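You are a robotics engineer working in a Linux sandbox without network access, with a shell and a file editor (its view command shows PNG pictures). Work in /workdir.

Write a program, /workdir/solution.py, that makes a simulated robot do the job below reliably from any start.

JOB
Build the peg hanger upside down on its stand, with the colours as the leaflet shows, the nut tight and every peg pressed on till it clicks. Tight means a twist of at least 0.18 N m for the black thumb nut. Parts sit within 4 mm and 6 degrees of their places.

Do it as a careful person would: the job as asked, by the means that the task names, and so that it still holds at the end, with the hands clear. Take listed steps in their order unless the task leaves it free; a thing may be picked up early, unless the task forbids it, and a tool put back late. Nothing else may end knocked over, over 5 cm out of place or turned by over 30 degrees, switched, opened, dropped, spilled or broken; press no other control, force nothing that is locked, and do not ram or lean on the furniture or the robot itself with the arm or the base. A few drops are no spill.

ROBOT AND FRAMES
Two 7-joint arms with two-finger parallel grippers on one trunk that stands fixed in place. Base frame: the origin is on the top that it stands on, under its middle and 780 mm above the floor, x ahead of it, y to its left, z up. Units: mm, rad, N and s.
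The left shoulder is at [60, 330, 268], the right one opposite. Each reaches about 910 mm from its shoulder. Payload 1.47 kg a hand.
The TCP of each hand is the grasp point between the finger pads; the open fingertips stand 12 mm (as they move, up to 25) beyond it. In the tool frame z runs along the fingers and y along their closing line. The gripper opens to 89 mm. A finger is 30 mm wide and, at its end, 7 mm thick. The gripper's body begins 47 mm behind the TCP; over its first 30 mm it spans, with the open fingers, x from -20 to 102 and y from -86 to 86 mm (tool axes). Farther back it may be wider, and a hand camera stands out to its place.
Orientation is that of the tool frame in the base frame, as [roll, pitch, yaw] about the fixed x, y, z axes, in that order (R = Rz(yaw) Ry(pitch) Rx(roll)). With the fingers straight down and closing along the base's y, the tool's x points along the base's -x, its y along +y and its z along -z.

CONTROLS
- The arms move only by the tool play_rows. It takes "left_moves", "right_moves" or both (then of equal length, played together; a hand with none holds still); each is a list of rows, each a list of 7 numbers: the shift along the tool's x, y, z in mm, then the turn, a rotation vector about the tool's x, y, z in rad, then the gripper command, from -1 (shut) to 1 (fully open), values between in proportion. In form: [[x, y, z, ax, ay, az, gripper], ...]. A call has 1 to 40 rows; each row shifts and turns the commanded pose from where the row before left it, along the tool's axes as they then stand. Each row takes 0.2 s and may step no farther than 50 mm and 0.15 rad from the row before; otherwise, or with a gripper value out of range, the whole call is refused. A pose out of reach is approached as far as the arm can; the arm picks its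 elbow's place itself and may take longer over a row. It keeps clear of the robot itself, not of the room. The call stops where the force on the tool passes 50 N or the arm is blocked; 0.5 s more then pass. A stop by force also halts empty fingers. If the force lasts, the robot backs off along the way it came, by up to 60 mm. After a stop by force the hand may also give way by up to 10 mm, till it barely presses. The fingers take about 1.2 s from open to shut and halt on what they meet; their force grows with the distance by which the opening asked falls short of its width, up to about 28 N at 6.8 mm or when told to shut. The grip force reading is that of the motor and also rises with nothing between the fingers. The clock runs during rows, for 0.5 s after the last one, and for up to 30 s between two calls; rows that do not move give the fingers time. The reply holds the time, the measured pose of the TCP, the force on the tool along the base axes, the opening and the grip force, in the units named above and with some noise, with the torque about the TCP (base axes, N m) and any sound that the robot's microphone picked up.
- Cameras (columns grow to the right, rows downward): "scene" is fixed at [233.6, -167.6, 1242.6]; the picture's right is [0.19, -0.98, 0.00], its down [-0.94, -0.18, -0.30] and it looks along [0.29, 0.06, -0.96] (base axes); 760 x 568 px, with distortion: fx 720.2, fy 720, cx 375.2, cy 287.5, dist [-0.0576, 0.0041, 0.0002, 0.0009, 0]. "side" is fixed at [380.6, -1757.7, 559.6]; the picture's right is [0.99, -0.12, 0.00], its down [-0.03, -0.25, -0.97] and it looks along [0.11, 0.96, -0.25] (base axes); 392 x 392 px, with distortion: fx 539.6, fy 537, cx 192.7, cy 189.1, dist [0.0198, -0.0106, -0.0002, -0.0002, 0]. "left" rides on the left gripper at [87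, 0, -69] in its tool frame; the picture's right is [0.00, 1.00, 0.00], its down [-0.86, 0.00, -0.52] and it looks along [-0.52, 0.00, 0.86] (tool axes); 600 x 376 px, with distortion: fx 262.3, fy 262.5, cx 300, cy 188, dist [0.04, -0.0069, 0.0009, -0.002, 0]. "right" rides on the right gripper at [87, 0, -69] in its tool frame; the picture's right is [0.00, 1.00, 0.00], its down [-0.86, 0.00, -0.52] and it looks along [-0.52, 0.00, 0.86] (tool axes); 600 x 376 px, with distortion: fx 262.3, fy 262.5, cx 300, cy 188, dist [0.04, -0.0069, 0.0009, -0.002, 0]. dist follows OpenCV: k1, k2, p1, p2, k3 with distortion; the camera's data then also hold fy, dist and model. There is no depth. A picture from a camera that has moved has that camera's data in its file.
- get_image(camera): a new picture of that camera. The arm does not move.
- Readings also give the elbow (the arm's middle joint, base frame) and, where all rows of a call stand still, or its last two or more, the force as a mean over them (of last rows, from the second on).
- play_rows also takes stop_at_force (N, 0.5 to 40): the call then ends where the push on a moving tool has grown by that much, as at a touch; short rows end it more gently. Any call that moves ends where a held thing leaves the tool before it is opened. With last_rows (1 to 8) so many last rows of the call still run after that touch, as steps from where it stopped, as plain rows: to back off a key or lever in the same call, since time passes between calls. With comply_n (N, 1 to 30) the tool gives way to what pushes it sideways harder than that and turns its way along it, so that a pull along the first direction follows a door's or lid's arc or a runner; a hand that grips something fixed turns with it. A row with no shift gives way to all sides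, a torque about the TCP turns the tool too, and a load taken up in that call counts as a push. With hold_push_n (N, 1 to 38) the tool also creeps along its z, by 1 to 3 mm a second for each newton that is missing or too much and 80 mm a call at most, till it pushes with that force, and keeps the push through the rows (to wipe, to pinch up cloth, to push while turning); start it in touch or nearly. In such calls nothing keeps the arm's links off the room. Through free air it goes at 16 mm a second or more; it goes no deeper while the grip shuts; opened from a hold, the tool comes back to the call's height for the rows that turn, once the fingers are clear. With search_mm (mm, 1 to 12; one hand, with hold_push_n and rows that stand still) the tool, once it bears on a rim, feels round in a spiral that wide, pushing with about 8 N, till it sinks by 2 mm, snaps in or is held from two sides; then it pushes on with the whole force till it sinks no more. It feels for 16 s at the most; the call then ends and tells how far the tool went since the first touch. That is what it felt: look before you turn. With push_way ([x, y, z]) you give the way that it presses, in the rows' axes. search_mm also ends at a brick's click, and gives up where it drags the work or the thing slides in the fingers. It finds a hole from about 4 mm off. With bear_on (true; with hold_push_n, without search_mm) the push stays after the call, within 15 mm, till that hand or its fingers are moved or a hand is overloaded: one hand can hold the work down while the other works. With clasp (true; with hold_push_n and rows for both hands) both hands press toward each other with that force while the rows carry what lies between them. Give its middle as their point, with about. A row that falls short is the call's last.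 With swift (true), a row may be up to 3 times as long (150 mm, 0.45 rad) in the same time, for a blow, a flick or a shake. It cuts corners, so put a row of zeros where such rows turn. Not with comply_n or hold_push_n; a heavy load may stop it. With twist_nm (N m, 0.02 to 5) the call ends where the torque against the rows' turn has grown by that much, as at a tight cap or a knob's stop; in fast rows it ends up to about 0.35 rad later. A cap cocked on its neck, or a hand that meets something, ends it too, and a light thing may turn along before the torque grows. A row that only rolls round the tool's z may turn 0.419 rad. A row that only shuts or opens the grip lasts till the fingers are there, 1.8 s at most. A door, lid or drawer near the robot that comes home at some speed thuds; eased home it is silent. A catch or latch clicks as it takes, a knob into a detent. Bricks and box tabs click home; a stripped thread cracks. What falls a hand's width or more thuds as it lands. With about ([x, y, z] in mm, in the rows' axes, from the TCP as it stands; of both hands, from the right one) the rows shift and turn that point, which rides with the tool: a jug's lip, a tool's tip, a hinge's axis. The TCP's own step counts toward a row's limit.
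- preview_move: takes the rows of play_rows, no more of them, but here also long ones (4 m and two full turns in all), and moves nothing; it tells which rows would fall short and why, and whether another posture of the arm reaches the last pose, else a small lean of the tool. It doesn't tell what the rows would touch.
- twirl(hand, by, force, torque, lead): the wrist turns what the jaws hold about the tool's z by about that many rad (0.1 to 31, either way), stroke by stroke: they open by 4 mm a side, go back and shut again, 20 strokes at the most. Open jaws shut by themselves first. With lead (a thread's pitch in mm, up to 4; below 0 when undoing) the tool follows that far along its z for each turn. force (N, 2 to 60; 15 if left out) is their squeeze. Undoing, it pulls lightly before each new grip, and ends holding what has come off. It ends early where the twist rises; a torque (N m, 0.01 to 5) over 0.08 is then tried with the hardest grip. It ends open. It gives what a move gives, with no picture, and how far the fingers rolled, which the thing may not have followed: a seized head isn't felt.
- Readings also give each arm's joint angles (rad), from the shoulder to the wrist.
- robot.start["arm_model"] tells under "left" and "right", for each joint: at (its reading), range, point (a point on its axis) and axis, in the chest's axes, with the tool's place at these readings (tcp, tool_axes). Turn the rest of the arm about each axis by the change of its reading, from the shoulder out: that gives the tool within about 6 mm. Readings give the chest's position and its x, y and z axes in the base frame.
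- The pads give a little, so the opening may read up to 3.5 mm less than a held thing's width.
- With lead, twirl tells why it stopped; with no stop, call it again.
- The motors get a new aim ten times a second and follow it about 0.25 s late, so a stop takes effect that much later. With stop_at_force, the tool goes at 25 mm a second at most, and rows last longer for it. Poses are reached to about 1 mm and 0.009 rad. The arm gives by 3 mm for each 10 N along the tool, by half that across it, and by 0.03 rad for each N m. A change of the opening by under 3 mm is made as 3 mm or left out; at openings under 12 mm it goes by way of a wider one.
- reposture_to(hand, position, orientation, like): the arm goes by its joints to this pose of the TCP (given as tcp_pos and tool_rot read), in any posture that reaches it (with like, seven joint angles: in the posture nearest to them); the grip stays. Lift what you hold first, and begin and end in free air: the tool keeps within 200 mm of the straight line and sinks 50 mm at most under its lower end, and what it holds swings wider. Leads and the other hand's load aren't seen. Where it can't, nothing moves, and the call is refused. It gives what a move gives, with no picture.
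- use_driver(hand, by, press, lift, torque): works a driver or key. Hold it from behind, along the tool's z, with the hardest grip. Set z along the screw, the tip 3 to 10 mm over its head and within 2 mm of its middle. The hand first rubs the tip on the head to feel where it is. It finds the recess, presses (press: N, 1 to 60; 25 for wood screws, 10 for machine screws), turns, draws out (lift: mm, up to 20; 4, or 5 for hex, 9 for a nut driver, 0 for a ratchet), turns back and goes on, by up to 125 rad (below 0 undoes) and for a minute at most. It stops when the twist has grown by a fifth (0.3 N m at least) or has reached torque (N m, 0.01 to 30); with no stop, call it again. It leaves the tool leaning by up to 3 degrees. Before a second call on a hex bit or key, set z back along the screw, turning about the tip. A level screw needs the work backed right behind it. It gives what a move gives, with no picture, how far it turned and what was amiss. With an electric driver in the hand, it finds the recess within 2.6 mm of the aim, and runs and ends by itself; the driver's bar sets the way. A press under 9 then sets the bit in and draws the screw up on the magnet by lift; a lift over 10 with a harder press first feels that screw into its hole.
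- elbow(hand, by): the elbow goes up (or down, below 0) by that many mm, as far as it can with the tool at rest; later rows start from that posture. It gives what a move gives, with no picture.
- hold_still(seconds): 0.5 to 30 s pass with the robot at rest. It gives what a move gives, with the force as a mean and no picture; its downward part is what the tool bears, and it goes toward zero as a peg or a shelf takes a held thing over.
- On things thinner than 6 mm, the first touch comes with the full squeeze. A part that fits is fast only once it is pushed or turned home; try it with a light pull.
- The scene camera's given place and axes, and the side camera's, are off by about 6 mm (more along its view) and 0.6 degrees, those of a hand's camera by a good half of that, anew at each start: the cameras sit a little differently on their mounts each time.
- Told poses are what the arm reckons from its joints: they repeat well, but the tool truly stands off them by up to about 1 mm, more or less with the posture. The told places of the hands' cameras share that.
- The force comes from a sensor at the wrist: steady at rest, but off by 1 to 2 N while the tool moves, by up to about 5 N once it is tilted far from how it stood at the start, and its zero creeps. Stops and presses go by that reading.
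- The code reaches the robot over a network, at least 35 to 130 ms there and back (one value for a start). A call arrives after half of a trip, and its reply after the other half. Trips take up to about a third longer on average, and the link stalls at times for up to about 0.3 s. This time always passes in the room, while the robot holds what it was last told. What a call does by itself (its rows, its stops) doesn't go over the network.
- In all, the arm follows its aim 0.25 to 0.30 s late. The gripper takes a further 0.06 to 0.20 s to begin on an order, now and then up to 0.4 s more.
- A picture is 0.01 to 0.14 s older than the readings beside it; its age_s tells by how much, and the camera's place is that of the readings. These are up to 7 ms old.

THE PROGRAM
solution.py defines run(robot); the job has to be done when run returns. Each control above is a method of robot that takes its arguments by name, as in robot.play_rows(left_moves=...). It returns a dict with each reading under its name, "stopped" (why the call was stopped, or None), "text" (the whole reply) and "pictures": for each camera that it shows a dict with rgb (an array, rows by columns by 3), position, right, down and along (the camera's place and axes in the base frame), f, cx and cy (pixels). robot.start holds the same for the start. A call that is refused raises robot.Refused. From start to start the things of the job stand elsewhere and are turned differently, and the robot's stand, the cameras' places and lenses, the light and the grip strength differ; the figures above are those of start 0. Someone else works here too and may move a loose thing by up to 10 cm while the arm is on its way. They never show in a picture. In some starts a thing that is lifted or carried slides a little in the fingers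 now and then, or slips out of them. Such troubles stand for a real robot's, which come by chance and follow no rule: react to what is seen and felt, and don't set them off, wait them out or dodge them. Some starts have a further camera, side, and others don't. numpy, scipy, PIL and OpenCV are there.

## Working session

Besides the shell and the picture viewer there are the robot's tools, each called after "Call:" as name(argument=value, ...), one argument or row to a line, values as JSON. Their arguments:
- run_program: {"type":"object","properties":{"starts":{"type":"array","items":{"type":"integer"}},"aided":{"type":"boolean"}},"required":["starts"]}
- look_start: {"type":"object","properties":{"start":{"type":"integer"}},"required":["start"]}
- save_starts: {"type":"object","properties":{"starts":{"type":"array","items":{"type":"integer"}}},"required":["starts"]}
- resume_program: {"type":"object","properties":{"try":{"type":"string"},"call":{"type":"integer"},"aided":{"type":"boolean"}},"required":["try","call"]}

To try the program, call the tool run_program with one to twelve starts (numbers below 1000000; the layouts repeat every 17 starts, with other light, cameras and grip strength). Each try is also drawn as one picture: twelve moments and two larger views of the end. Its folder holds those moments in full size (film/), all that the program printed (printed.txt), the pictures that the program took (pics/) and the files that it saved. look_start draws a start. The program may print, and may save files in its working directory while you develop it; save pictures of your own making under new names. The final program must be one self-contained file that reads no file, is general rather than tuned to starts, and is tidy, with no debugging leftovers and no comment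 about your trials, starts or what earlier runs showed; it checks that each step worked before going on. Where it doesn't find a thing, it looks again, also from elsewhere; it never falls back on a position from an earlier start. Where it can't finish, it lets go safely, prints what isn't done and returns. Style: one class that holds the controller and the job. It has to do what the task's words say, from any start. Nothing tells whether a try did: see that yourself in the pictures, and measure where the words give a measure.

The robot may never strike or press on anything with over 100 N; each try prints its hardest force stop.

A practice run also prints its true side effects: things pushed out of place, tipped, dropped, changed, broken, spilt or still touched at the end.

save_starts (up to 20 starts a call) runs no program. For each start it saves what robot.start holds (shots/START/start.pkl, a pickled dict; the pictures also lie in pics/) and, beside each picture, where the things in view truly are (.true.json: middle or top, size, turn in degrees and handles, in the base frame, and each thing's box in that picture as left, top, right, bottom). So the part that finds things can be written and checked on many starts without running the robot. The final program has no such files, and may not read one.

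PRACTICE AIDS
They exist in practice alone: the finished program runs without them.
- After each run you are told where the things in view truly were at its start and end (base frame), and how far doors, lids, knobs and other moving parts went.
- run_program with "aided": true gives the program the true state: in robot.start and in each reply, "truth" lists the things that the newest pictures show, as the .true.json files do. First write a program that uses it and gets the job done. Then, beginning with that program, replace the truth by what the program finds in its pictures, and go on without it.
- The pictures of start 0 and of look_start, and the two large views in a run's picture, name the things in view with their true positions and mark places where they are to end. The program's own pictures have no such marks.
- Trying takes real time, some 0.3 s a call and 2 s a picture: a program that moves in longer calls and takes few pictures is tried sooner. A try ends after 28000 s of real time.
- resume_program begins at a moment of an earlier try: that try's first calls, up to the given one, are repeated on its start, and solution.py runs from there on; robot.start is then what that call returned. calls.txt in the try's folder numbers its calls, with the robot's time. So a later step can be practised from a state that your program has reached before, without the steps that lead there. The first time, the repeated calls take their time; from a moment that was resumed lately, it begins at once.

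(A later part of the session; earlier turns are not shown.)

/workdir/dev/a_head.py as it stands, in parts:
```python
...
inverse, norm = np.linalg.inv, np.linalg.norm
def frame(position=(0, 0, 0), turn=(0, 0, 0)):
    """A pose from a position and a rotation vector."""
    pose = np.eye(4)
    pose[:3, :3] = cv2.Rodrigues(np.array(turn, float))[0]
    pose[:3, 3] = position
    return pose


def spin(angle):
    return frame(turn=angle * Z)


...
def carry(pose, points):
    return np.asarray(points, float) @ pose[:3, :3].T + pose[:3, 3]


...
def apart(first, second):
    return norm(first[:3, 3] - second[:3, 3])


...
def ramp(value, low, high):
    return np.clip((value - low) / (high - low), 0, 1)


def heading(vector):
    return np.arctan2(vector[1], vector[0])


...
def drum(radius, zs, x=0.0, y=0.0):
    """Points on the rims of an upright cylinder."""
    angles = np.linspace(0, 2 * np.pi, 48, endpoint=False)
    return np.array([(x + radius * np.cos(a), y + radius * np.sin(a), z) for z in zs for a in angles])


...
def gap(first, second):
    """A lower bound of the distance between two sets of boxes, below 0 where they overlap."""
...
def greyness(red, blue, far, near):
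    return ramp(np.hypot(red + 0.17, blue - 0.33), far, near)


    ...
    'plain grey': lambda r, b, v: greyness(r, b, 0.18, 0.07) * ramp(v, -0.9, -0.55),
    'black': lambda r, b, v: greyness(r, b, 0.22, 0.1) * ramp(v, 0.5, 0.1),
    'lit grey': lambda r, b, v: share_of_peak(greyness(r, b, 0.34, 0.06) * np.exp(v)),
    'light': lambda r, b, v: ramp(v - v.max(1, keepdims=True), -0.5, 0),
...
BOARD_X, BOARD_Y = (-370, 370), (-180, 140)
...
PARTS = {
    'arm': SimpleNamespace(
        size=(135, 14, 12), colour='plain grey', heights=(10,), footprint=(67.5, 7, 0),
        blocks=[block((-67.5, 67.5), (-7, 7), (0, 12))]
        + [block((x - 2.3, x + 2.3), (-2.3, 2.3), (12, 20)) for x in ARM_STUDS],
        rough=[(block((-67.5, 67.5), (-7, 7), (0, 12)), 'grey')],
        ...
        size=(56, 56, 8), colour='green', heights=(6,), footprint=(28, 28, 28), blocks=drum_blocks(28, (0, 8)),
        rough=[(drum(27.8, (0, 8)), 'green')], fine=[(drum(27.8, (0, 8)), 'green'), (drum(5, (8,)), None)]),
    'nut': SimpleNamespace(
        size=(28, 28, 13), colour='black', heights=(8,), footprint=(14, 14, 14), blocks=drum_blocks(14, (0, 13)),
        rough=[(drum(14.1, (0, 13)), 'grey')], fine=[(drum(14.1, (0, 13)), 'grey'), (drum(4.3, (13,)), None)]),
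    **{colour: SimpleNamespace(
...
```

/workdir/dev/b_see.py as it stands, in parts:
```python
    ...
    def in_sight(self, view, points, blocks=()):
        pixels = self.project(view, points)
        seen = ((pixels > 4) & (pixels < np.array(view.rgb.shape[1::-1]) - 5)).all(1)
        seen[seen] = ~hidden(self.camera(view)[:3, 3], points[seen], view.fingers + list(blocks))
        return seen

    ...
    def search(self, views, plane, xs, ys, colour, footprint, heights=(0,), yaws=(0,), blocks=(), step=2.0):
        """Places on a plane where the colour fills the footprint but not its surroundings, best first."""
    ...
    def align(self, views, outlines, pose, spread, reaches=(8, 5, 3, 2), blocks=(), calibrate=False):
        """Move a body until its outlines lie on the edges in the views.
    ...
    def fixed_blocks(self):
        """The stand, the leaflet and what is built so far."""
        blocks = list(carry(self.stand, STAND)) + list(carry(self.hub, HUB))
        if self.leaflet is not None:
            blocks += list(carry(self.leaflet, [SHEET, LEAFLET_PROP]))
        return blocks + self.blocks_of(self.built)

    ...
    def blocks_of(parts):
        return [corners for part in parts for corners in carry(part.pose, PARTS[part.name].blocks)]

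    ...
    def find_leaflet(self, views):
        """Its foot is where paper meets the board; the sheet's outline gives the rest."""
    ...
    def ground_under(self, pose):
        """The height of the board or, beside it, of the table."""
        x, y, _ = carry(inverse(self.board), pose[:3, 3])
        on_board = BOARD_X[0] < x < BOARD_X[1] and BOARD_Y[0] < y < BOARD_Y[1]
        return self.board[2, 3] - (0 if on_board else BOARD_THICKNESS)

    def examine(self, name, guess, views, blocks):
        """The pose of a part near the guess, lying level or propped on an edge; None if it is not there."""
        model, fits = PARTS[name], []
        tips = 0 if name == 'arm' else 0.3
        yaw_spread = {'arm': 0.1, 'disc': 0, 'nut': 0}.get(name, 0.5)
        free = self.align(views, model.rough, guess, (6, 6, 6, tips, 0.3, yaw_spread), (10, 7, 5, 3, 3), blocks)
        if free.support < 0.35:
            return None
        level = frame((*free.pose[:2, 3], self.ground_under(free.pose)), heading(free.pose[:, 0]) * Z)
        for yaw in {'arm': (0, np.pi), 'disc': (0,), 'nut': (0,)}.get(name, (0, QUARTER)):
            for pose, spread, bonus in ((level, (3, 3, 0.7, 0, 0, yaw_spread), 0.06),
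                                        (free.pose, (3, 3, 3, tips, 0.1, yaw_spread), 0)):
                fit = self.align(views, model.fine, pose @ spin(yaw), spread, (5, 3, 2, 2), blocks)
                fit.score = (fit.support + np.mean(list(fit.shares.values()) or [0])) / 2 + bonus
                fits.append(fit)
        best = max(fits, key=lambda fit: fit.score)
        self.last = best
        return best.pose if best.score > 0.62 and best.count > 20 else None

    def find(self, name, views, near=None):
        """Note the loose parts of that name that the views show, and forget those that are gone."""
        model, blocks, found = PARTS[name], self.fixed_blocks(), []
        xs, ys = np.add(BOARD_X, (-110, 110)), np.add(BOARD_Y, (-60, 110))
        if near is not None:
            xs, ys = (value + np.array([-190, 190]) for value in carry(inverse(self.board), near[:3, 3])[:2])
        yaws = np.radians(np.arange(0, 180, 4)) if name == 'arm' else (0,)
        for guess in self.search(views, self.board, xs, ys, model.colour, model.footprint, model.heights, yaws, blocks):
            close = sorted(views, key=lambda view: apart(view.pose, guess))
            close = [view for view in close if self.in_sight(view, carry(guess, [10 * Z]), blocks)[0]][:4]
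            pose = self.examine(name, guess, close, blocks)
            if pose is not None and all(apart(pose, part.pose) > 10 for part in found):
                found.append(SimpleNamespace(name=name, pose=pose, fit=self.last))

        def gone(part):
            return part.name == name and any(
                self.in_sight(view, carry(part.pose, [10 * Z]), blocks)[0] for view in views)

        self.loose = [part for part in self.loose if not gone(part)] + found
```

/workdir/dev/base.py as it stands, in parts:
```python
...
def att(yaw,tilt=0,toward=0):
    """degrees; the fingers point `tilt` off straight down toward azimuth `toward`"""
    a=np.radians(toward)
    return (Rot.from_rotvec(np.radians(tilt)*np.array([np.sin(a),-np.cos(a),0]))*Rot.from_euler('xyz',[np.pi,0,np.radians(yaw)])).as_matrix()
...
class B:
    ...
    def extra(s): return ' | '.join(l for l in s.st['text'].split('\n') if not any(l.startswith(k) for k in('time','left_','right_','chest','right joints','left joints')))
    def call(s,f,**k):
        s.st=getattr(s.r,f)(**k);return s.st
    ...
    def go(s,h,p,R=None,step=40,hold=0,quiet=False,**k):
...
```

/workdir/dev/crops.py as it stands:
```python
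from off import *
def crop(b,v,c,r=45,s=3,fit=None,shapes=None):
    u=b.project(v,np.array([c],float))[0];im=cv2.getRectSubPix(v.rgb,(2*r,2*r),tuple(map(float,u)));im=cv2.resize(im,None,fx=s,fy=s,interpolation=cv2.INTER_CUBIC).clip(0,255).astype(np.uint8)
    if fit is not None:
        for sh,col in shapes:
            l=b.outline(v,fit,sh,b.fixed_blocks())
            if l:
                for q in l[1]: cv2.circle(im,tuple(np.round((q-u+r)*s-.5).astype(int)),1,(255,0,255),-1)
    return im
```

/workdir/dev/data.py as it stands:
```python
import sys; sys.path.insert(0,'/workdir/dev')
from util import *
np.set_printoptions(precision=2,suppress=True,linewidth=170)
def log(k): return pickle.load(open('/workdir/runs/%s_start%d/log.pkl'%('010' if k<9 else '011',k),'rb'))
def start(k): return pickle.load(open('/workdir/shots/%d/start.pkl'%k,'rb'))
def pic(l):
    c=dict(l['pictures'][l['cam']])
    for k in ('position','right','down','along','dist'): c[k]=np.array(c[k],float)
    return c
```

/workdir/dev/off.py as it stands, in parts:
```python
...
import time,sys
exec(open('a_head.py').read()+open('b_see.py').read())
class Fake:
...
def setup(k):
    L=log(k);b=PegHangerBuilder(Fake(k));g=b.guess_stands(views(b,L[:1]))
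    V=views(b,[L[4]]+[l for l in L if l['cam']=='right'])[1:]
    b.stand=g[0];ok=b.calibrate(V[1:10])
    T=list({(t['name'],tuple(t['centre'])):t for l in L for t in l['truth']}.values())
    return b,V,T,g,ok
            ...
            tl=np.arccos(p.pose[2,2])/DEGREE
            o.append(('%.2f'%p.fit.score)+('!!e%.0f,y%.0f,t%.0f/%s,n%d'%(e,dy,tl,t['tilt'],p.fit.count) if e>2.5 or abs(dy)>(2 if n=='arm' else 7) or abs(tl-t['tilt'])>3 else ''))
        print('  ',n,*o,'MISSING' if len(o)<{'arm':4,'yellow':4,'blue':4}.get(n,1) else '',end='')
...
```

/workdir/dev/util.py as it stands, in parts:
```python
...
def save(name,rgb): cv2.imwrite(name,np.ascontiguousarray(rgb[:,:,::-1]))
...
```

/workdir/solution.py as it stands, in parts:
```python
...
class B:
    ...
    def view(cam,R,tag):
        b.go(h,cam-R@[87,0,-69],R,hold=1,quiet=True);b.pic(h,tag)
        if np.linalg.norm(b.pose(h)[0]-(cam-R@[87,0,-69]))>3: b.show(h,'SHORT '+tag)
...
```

View /workdir/pics/c2_k.png

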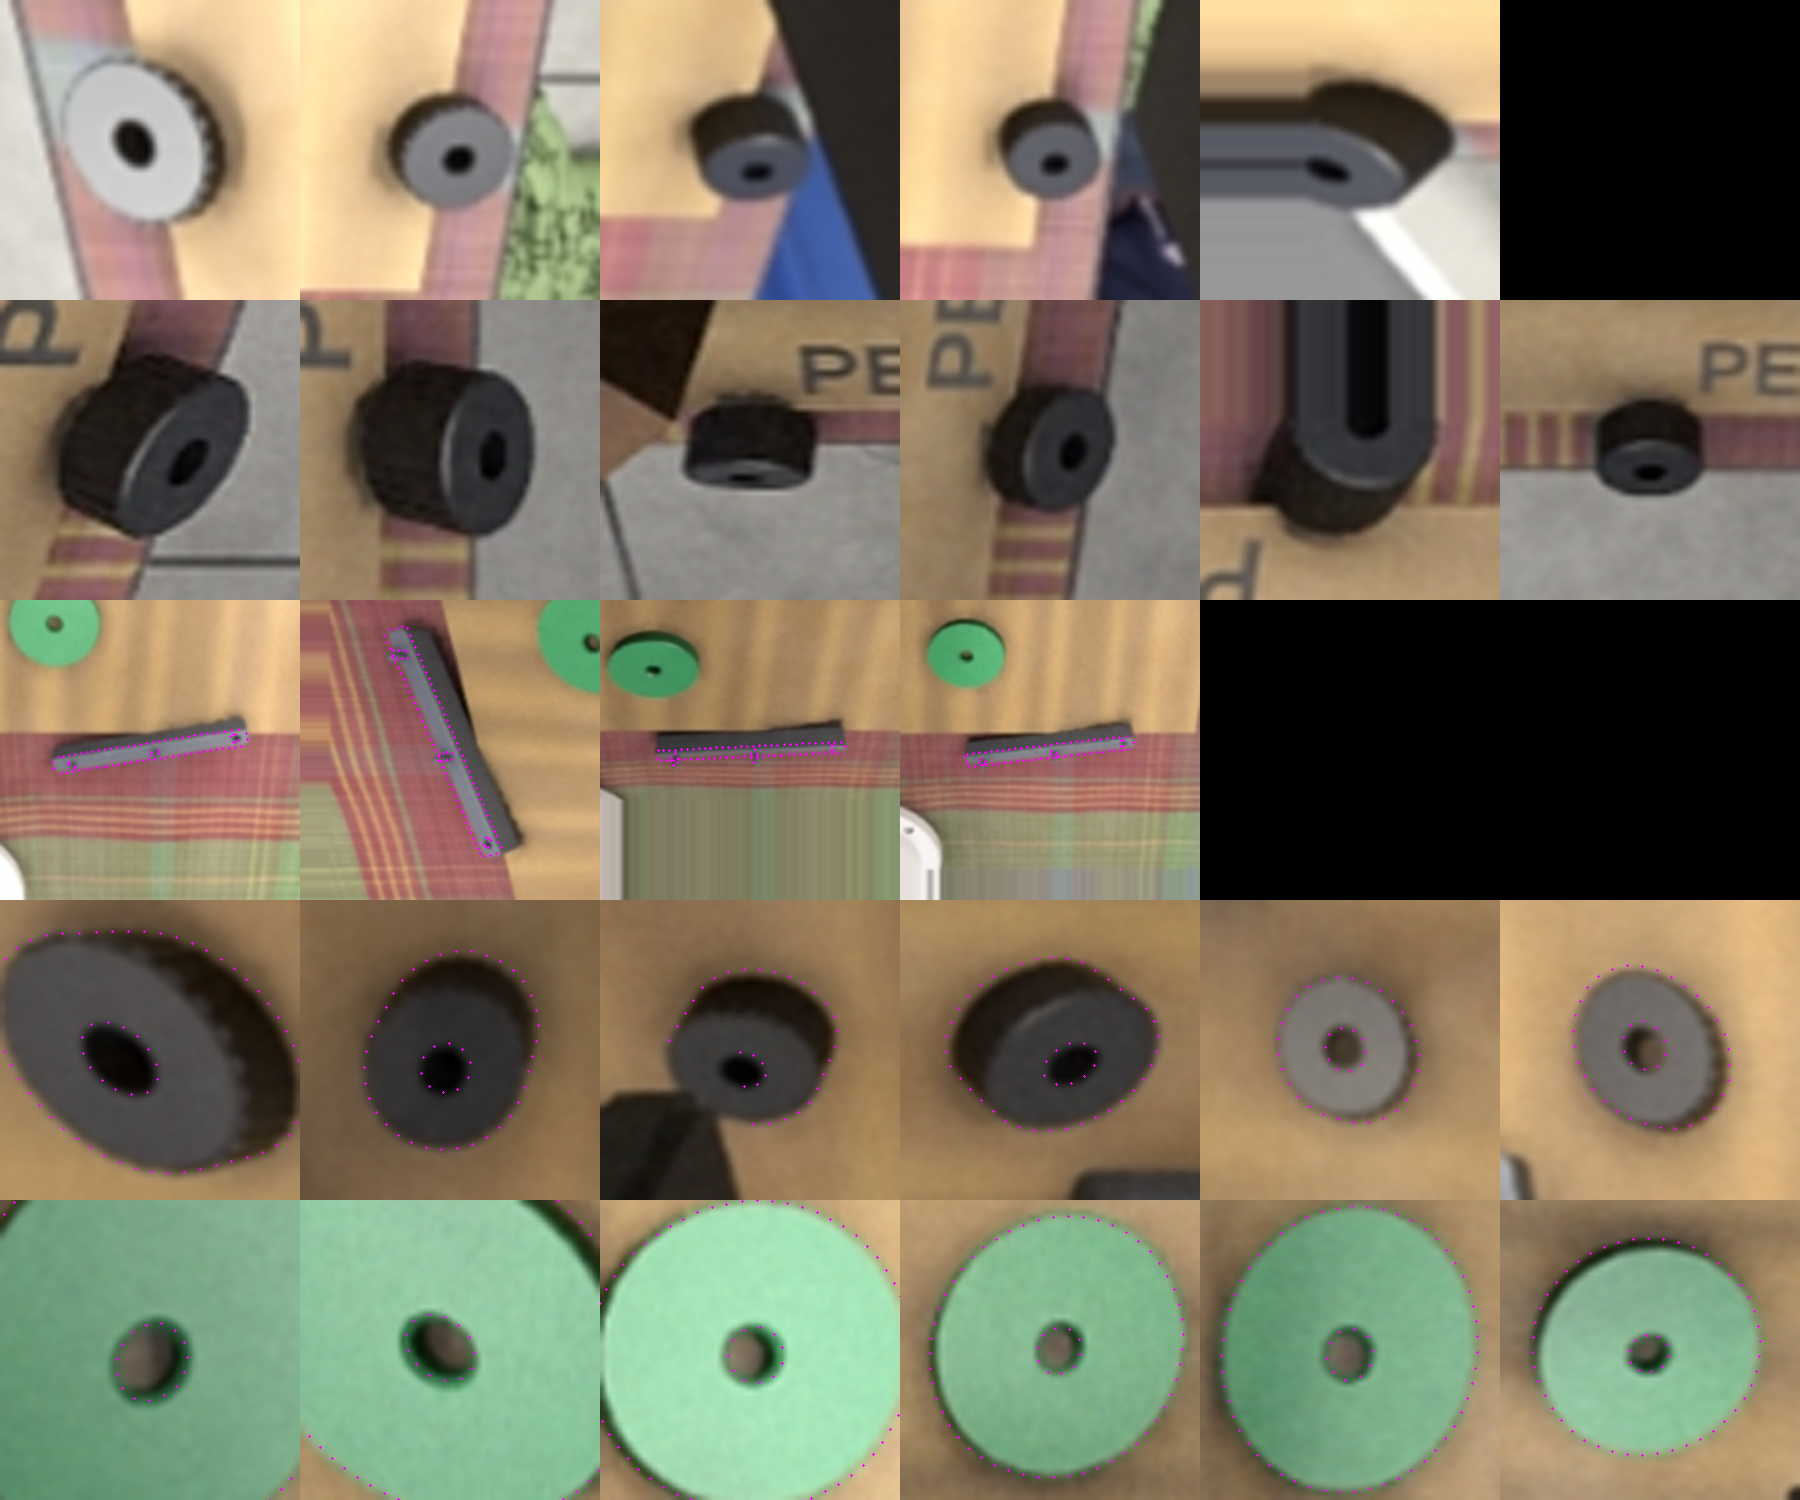

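```bash
cd /workdir/dev; python - <<'E'
s=open('a_head.py').read()
s=s.replace("""    'black': lambda r, b, v: greyness(r, b, 0.22, 0.1) * ramp(v, 0.5, 0.1),
""","""    'black': lambda r, b, v: np.maximum(greyness(r, b, 0.2, 0.04), ramp(v, -0.8, -1.4)),
""")
s=s.replace("""        rough=[(drum(14.1, (0, 13)), 'grey')], fine=[(drum(14.1, (0, 13)), 'grey'), (drum(4.3, (13,)), None)]),""","""        rough=[(drum(14, (0, 13)), 'black')], fine=[(drum(14, (0, 13)), 'black'), (drum(4.2, (13,)), 'dark')]),""")
s=s.replace("(drum(5, (8,)), None)","(drum(5.2, (8,)), None)")
open('a_head.py','w').write(s)
s=open('b_see.py').read()
a=s.index("    def examine(");s=s[:a]+'''    def examine(self, name, guess, views, blocks):
        """The part near the guess, lying level or propped on an edge; None if it is not there."""
        model, fits = PARTS[name], []
        yaws, yaw_spread = {'arm': ((0, np.pi), 0.1), 'disc': ((0,), 0), 'nut': ((0,), 0)}.get(name, ((0,), 0.3))
        tip = (0.05, 0.2) if name == 'arm' else (0.2, 0.2)
        free = self.align(views, model.rough, guess, (6, 6, 6, *tip, yaw_spread), (10, 7, 5, 3), blocks)
        if free.support < 0.4:
            return None
        level = frame((*free.pose[:2, 3], self.ground_under(free.pose)), heading(free.pose[:, 0]) * Z)
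        for pose, spread, bonus in ((level, (3, 3, 0.7, 0, 0, yaw_spread), 0.06),
                                    (free.pose, (3, 3, 3, 0.2, 0.2, yaw_spread), 0)):
            for yaw in yaws:
                fit = self.align(views, model.fine, pose @ spin(yaw), spread, (5, 4, 3, 2, 2), blocks)
                fit.score = (fit.support + np.mean(list(fit.shares.values()) or [0])) / 2 + bonus
                fits.append(fit)
            best = max(fits, key=lambda fit: fit.score)
            if best.score > 1:
                break
        if best.score > 0.65 and best.count > 25:
            return SimpleNamespace(name=name, pose=best.pose, score=best.score, fit=best)
        return None

    def find(self, name, views, near=None):
        """Note the loose parts of that name that the views show, and forget those that are gone."""
        model, found = PARTS[name], []
        blocks = self.fixed_blocks() + self.blocks_of(part for part in self.loose if part.name != name)
        xs, ys = np.add(BOARD_X, (-110, 110)), np.add(BOARD_Y, (-50, 110))
        if near is not None:
            xs, ys = (value + np.array([-190, 190]) for value in carry(inverse(self.board), near[:3, 3])[:2])
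        yaws = np.radians(np.arange(0, 180, 4)) if name == 'arm' else (0,)

        def showing(pose):
            close = sorted(views, key=lambda view: apart(view.pose, pose))
            return [view for view in close if self.in_sight(view, carry(pose, [10 * Z]), blocks)[0]][:4]

        guesses = self.search(views, self.board, xs, ys, model.colour, model.footprint, model.heights, yaws, blocks)
        parts = [self.examine(name, guess, showing(guess), blocks) for guess in guesses]
        for part in sorted(filter(None, parts), key=lambda part: -part.score):
            if not found or gap(self.blocks_of([part]), self.blocks_of(found)) > -4:
                found.append(part)
        self.loose = [part for part in self.loose if part.name != name or not showing(part.pose)] + found

'''
open('b_see.py','w').write(s)
E
sed -i 's/p.fit.score/p.score/' off.py
(python off.py "range(0,9)" > o1.txt 2>&1 &  python off.py "range(9,17)" > o2.txt 2>&1; wait); cat o1.txt o2.txt | grep -v hub | sed 's/ red .*blue/ blue/'
```

```text
   arm 1.05 1.03 1.02 1.02    disc 1.03    nut MISSING   blue 1.04 1.00 0.95 0.92   20.7s
   arm 1.05 1.03 1.02 1.02    disc 1.00    nut 0.97    blue 1.03 0.97 0.97 0.95   17.6s
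   arm 1.04 1.03 1.02 0.94    disc 1.06    nut 0.97    blue 1.04 0.98 0.96 0.90   18.8s
   arm 1.02 1.01 1.00 0.98    disc 0.95    nut 1.05    blue 1.04 1.00 0.98 0.90   13.1s
   arm 1.04 1.01 0.99 0.96    disc 1.00    nut 0.96    blue 1.02 0.99 0.96 0.88   14.9s
   arm 1.06 1.02 0.99 0.99    disc 1.04    nut 1.06    blue 1.02 1.01 0.97 0.91   17.0s
   arm 1.05 1.04 1.02 1.02    disc 0.90!!e3,y0,t18/18,n166    nut 1.00    blue 1.02 0.98 0.95 0.91   16.4s
   arm 1.02 1.02 0.99 0.87!!e2,y0,t15/19,n311    disc 1.06    nut 1.06    blue 1.01 0.99 0.97 0.89   20.2s
   arm 1.04 1.03 1.03 1.00    disc 1.01    nut 0.97    blue 1.04 1.00 0.99 0.88   17.8s
   arm 1.02 1.02 1.01 1.00    disc 1.02    nut 1.06!!e3,y0,t0/0,n148    blue 1.04 0.99 0.99 0.88   21.0s
   arm 1.05 1.05 1.00 0.98    disc 0.93    nut 1.02    blue 1.00 0.99 0.96 0.89   17.1s
   arm 1.04 1.01 1.00 0.97    disc 0.99    nut 0.93    blue 1.02 0.99 0.99 0.88   16.2s
   arm 1.03 1.01 1.00 0.98    disc 1.02    nut 0.96    blue 1.04 0.98!!e3,y0,t0/0,n112 0.97!!e3,y4,t0/0,n136 0.88   23.0s
   arm 1.05 1.04 1.03 1.02    disc 0.95    nut 0.89    blue 1.06 0.99 0.95 0.88   17.3s
   arm 1.05 1.02 1.00 0.98    disc 1.04    nut 0.96    blue 1.06 1.01 0.89 0.89   19.9s
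   arm 1.01 1.00 0.99 0.96    disc 1.03    nut 0.96    blue 1.02 0.98 0.95 0.88   20.6s
   arm 1.04 1.03 1.03 1.01    disc 1.00    nut 0.98    blue 0.98 0.98 0.98 0.93   19.7s
```

```bash
cd /workdir/dev; python - <<'E'
from crops import *
k,n=0,'nut'
b,V,T,g,ok=setup(k);S=V[:11];b.find_leaflet(S);b.find('arm',S);b.find('disc',S)
t=max([t for t in T if n in t['name']],key=lambda t:t['tilt']);c=np.array(t['centre']);print(k,t,carry(inverse(b.board),c))
ex=b.examine
def dbg(name,guess,views,blocks):
    r=ex(name,guess,views,blocks);print(carry(inverse(b.board),guess[:3,3]),len(views),r and r.score)
    if norm(guess[:3,3]-c)<25:
        f=b.align(views,PARTS[n].rough,guess,(6,6,6,.2,.2,0),(10,7,5,3),blocks);print('  ',f.support,f.pose[:3,2:4].T)
        save('../pics/c2_l.png',np.hstack([crop(b,v,c,30,5,f.pose,PARTS[n].fine) for v in views]))
    return r
b.examine=dbg;b.find(n,S)
E
```

```text
0 {'name': 'black thumb nut', 'centre': [319.0, -397.0, 13.0], 'size': [28.0, 28.0, 13.0], 'yaw': -112.0, 'tilt': 39, 'foot_top_z': [-3.0, 30.0]} [-374.59 -136.02    4.76]
[-370. -132.    0.] 4 None
   0.7325581395348837 [[  -0.17   -0.2     0.97]
 [ 319.92 -392.21    7.6 ]]
[ 372. -148.    0.] 1 None
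[-470.   48.    0.] 2 None
[ 372. -168.    0.] 1 None
[372. -76.   0.] 2 None
[-380.  118.    0.] 1 None
[380.  76.   0.] 1 None
[-240.  150.    0.] 2 None
[-404.  114.    0.] 2 None
[374. -50.   0.] 2 None
[ 346. -190.    0.] 2 None
[208. 148.   0.] 1 None
```

View /workdir/pics/c2_l.png

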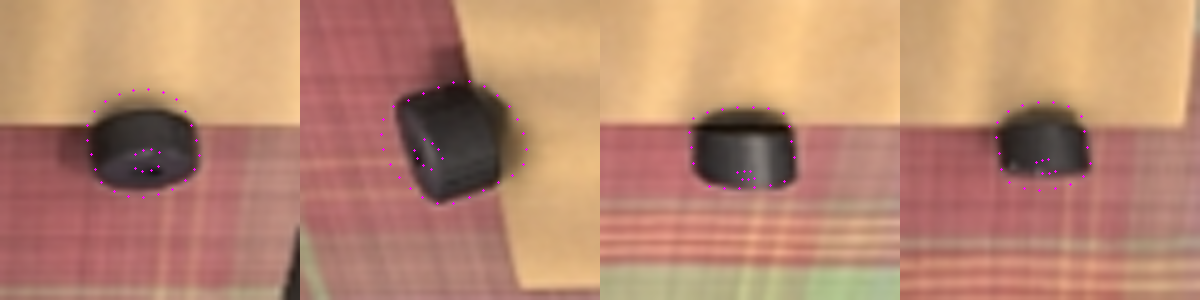

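```bash
cd /workdir; cat dev/base.py - > solution.py <<'E'
def run(robot):
    b=B(robot);h='right'
    def prev(p,R,like=None):
        p0,R0=b.pose(h);rows=[[*(R0.T@(np.array(p)-p0)),*Rot.from_matrix(R0.T@R).as_rotvec(),1]]
        r=robot.preview_move(right_moves=[[float(v) for v in x] for x in rows]);print(p,{k:v for k,v in r.items() if k not in('truth','pictures')})
    def el(tag): print(tag,b.st['time'],b.st['right_joint angles'],b.st['right_elbow'],b.st['right_tcp_pos'],b.extra())
    el('start');b.call('elbow',hand=h,by=200);el('elbow')
    b.go(h,[400,-250,230],att(0),quiet=True);el('go');b.call('elbow',hand=h,by=200);el('elbow')
    prev([400,-250,35],att(0));prev([247,-303,35],att(0));prev([247,-303,35],att(0,20,180));prev([247,-303,35],att(90));prev([774,117,68],att(45,10,45));prev([774,117,68],att(45,35,45))
    b.go(h,[490,-38,230],att(45),quiet=True);el('hub')
    prev([490,95,162],att(-90));prev([490,95,162],att(90,20,90));prev([590,132,68],att(45,5,45))
    b.go(h,[560,-38,230],att(180),quiet=True);el('180')
    b.go(h,[490,30,230],att(-90),quiet=True);el('-90')
    b.go(h,[260,-300,200],att(0),quiet=True);el('near')
    b.go(h,[700,60,200],att(45,25,45),quiet=True);el('far');b.call('elbow',hand=h,by=200);el('elbow')
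    b.go(h,[490,-38,230],att(45),quiet=True);el('hub')
    print(b.st['left_tcp_pos'])
E
```

```text
(no output)
```

Call:
run_program(
  starts=[13],
)

```text
start 13: the program ran to its end; ended at 37 s after 19 calls; force stops 0; side effects: none; picture: runs/012_start13/film.png
truly, at the start (base frame, mm): grey hanger arm middle [463.0, -214.0, 19.0], turned -57.0 degrees; grey hanger arm middle [378.0, -105.0, 19.0], turned -131.0 degrees; grey hanger arm middle [326.0, -220.0, 19.0], turned 45.0 degrees; grey hanger arm middle [324.0, -366.0, 19.0], turned -58.0 degrees; green clamp disc middle [556.0, -127.0, 13.0], turned 144.0 degrees; black thumb nut middle [562.0, -232.0, 12.0], turned -178.0 degrees; yellow swivel peg middle [689.0, 32.0, 39.0], turned 45.0 degrees; yellow swivel peg middle [732.0, 74.0, 39.0], turned 44.0 degrees; yellow swivel peg middle [774.0, 117.0, 39.0], turned 45.0 degrees; yellow swivel peg middle [640.0, 82.0, 39.0], turned 45.0 degrees; blue swivel peg middle [682.0, 124.0, 39.0], turned 45.0 degrees; blue swivel peg middle [725.0, 166.0, 39.0], turned 44.0 degrees; blue swivel peg middle [590.0, 132.0, 39.0], turned 45.0 degrees; blue swivel peg middle [633.0, 174.0, 39.0], turned 45.0 degrees; red swivel peg middle [676.0, 216.0, 39.0], turned 45.0 degrees; spray nozzle middle [404.0, 641.0, 199.0], turned to 90.0 degrees (shut 0.0, open 90.0)
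truly, at the end (base frame, mm): grey hanger arm middle [463.0, -214.0, 19.0], turned -57.0 degrees; grey hanger arm middle [378.0, -105.0, 19.0], turned -131.0 degrees; grey hanger arm middle [326.0, -220.0, 19.0], turned 45.0 degrees; grey hanger arm middle [324.0, -366.0, 19.0], turned -58.0 degrees; green clamp disc middle [556.0, -127.0, 13.0], turned 144.0 degrees; black thumb nut middle [562.0, -232.0, 12.0], turned -178.0 degrees; yellow swivel peg middle [689.0, 32.0, 39.0], turned 45.0 degrees; yellow swivel peg middle [732.0, 74.0, 39.0], turned 44.0 degrees; yellow swivel peg middle [774.0, 117.0, 39.0], turned 45.0 degrees; yellow swivel peg middle [640.0, 82.0, 39.0], turned 45.0 degrees; blue swivel peg middle [682.0, 124.0, 39.0], turned 45.0 degrees; blue swivel peg middle [725.0, 166.0, 39.0], turned 44.0 degrees; blue swivel peg middle [590.0, 132.0, 39.0], turned 45.0 degrees; blue swivel peg middle [633.0, 174.0, 39.0], turned 45.0 degrees; red swivel peg middle [676.0, 216.0, 39.0], turned 45.0 degrees; green hanger hub middle [491.0, -38.0, 73.0], turned 45.0 degrees
truly, parts that move: spray nozzle turns from 0 (shut) to 90 (open) degrees: 90 at the start, 90 to 90 on the way, 90 at the end
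 can: row 1
[400, -250, 35] {'stopped': None, 'text': 'every row is in reach', 'every row is in reach': ''}
[247, -303, 35] {'stopped': None, 'text': "right hand would fall short: row 1 (row 1: the arm would meet the robot's body; short by 30.0 mm and 0.0 rad; another posture of the arm reaches the last pose)", 'right hand would fall short': "row 1 (row 1: the arm would meet the robot's body; short by 30.0 mm and 0.0 rad; another posture of the arm reaches the last pose)"}
[247, -303, 35] {'stopped': None, 'text': 'every row is in reach', 'every row is in reach': ''}
[247, -303, 35] {'stopped': None, 'text': "right hand would fall short: row 1 (row 1: the arm would meet the robot's body; short by 44.0 mm and 0.279 rad; another posture of the arm reaches the last pose)", 'right hand would fall short': "row 1 (row 1: the arm would meet the robot's body; short by 44.0 mm and 0.279 rad; another posture of the arm reaches the last pose)"}
[774, 117, 68] {'stopped': None, 'text': 'right hand would fall short: row 1 (row 1: the arm is stretched; short by 92.0 mm and 0.14 rad; no clear posture reaches the last pose from here)', 'right hand would fall short': 'row 1 (row 1: the arm is stretched; short by 92.0 mm and 0.14 rad; no clear posture reaches the last pose from here)'}
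[774, 117, 68] {'stopped': None, 'text': 'every row is in reach', 'every row is in reach': ''}
hub 11.5 [-2.037, -0.192, 2.592, 1.831, 0.106, 1.15, -0.265] [128.9, -253.0, 546.8] [490.0, -38.2, 230.1] 
[490, 95, 162] {'stopped': None, 'text': 'every row is in reach', 'every row is in reach': ''}
[490, 95, 162] {'stopped': None, 'text': 'every row is in reach', 'every row is in reach': ''}
[590, 132, 68] {'stopped': None, 'text': 'every row is in reach', 'every row is in reach': ''}
180 16.8 [-2.227, -0.407, 2.665, 1.55, 0.19, 1.236, -2.737] [176.0, -219.1, 519.0] [559.4, -38.2, 230.0] 
-90 24.3 [-1.501, -0.648, 1.887, 1.616, 0.63, 1.342, 1.868] [97.1, -136.9, 492.0] [489.5, 30.5, 229.8] 
near 28.2 [-0.157, -1.061, 0.26, 2.862, 0.229, 1.33, -0.084] [-165.9, -281.2, 455.1] [261.0, -299.4, 200.8] 
far 32.7 [0.209, 0.777, 0.483, 1.234, -0.307, 0.778, -0.113] [288.1, -256.0, 443.9] [699.9, 60.2, 200.8] 
elbow 33.8 [0.29, 0.749, 0.354, 1.241, -0.173, 0.764, -0.182] [281.0, -245.0, 448.8] [699.0, 60.9, 200.7] right hand out of reach, approached as far as the arm can: row 1
hub 36.5 [0.23, 0.178, 0.394, 1.831, -0.073, 1.145, -0.134] [152.0, -288.1, 548.0] [490.3, -37.5, 230.5] 
[382.1, 568.5, 338.2]
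```

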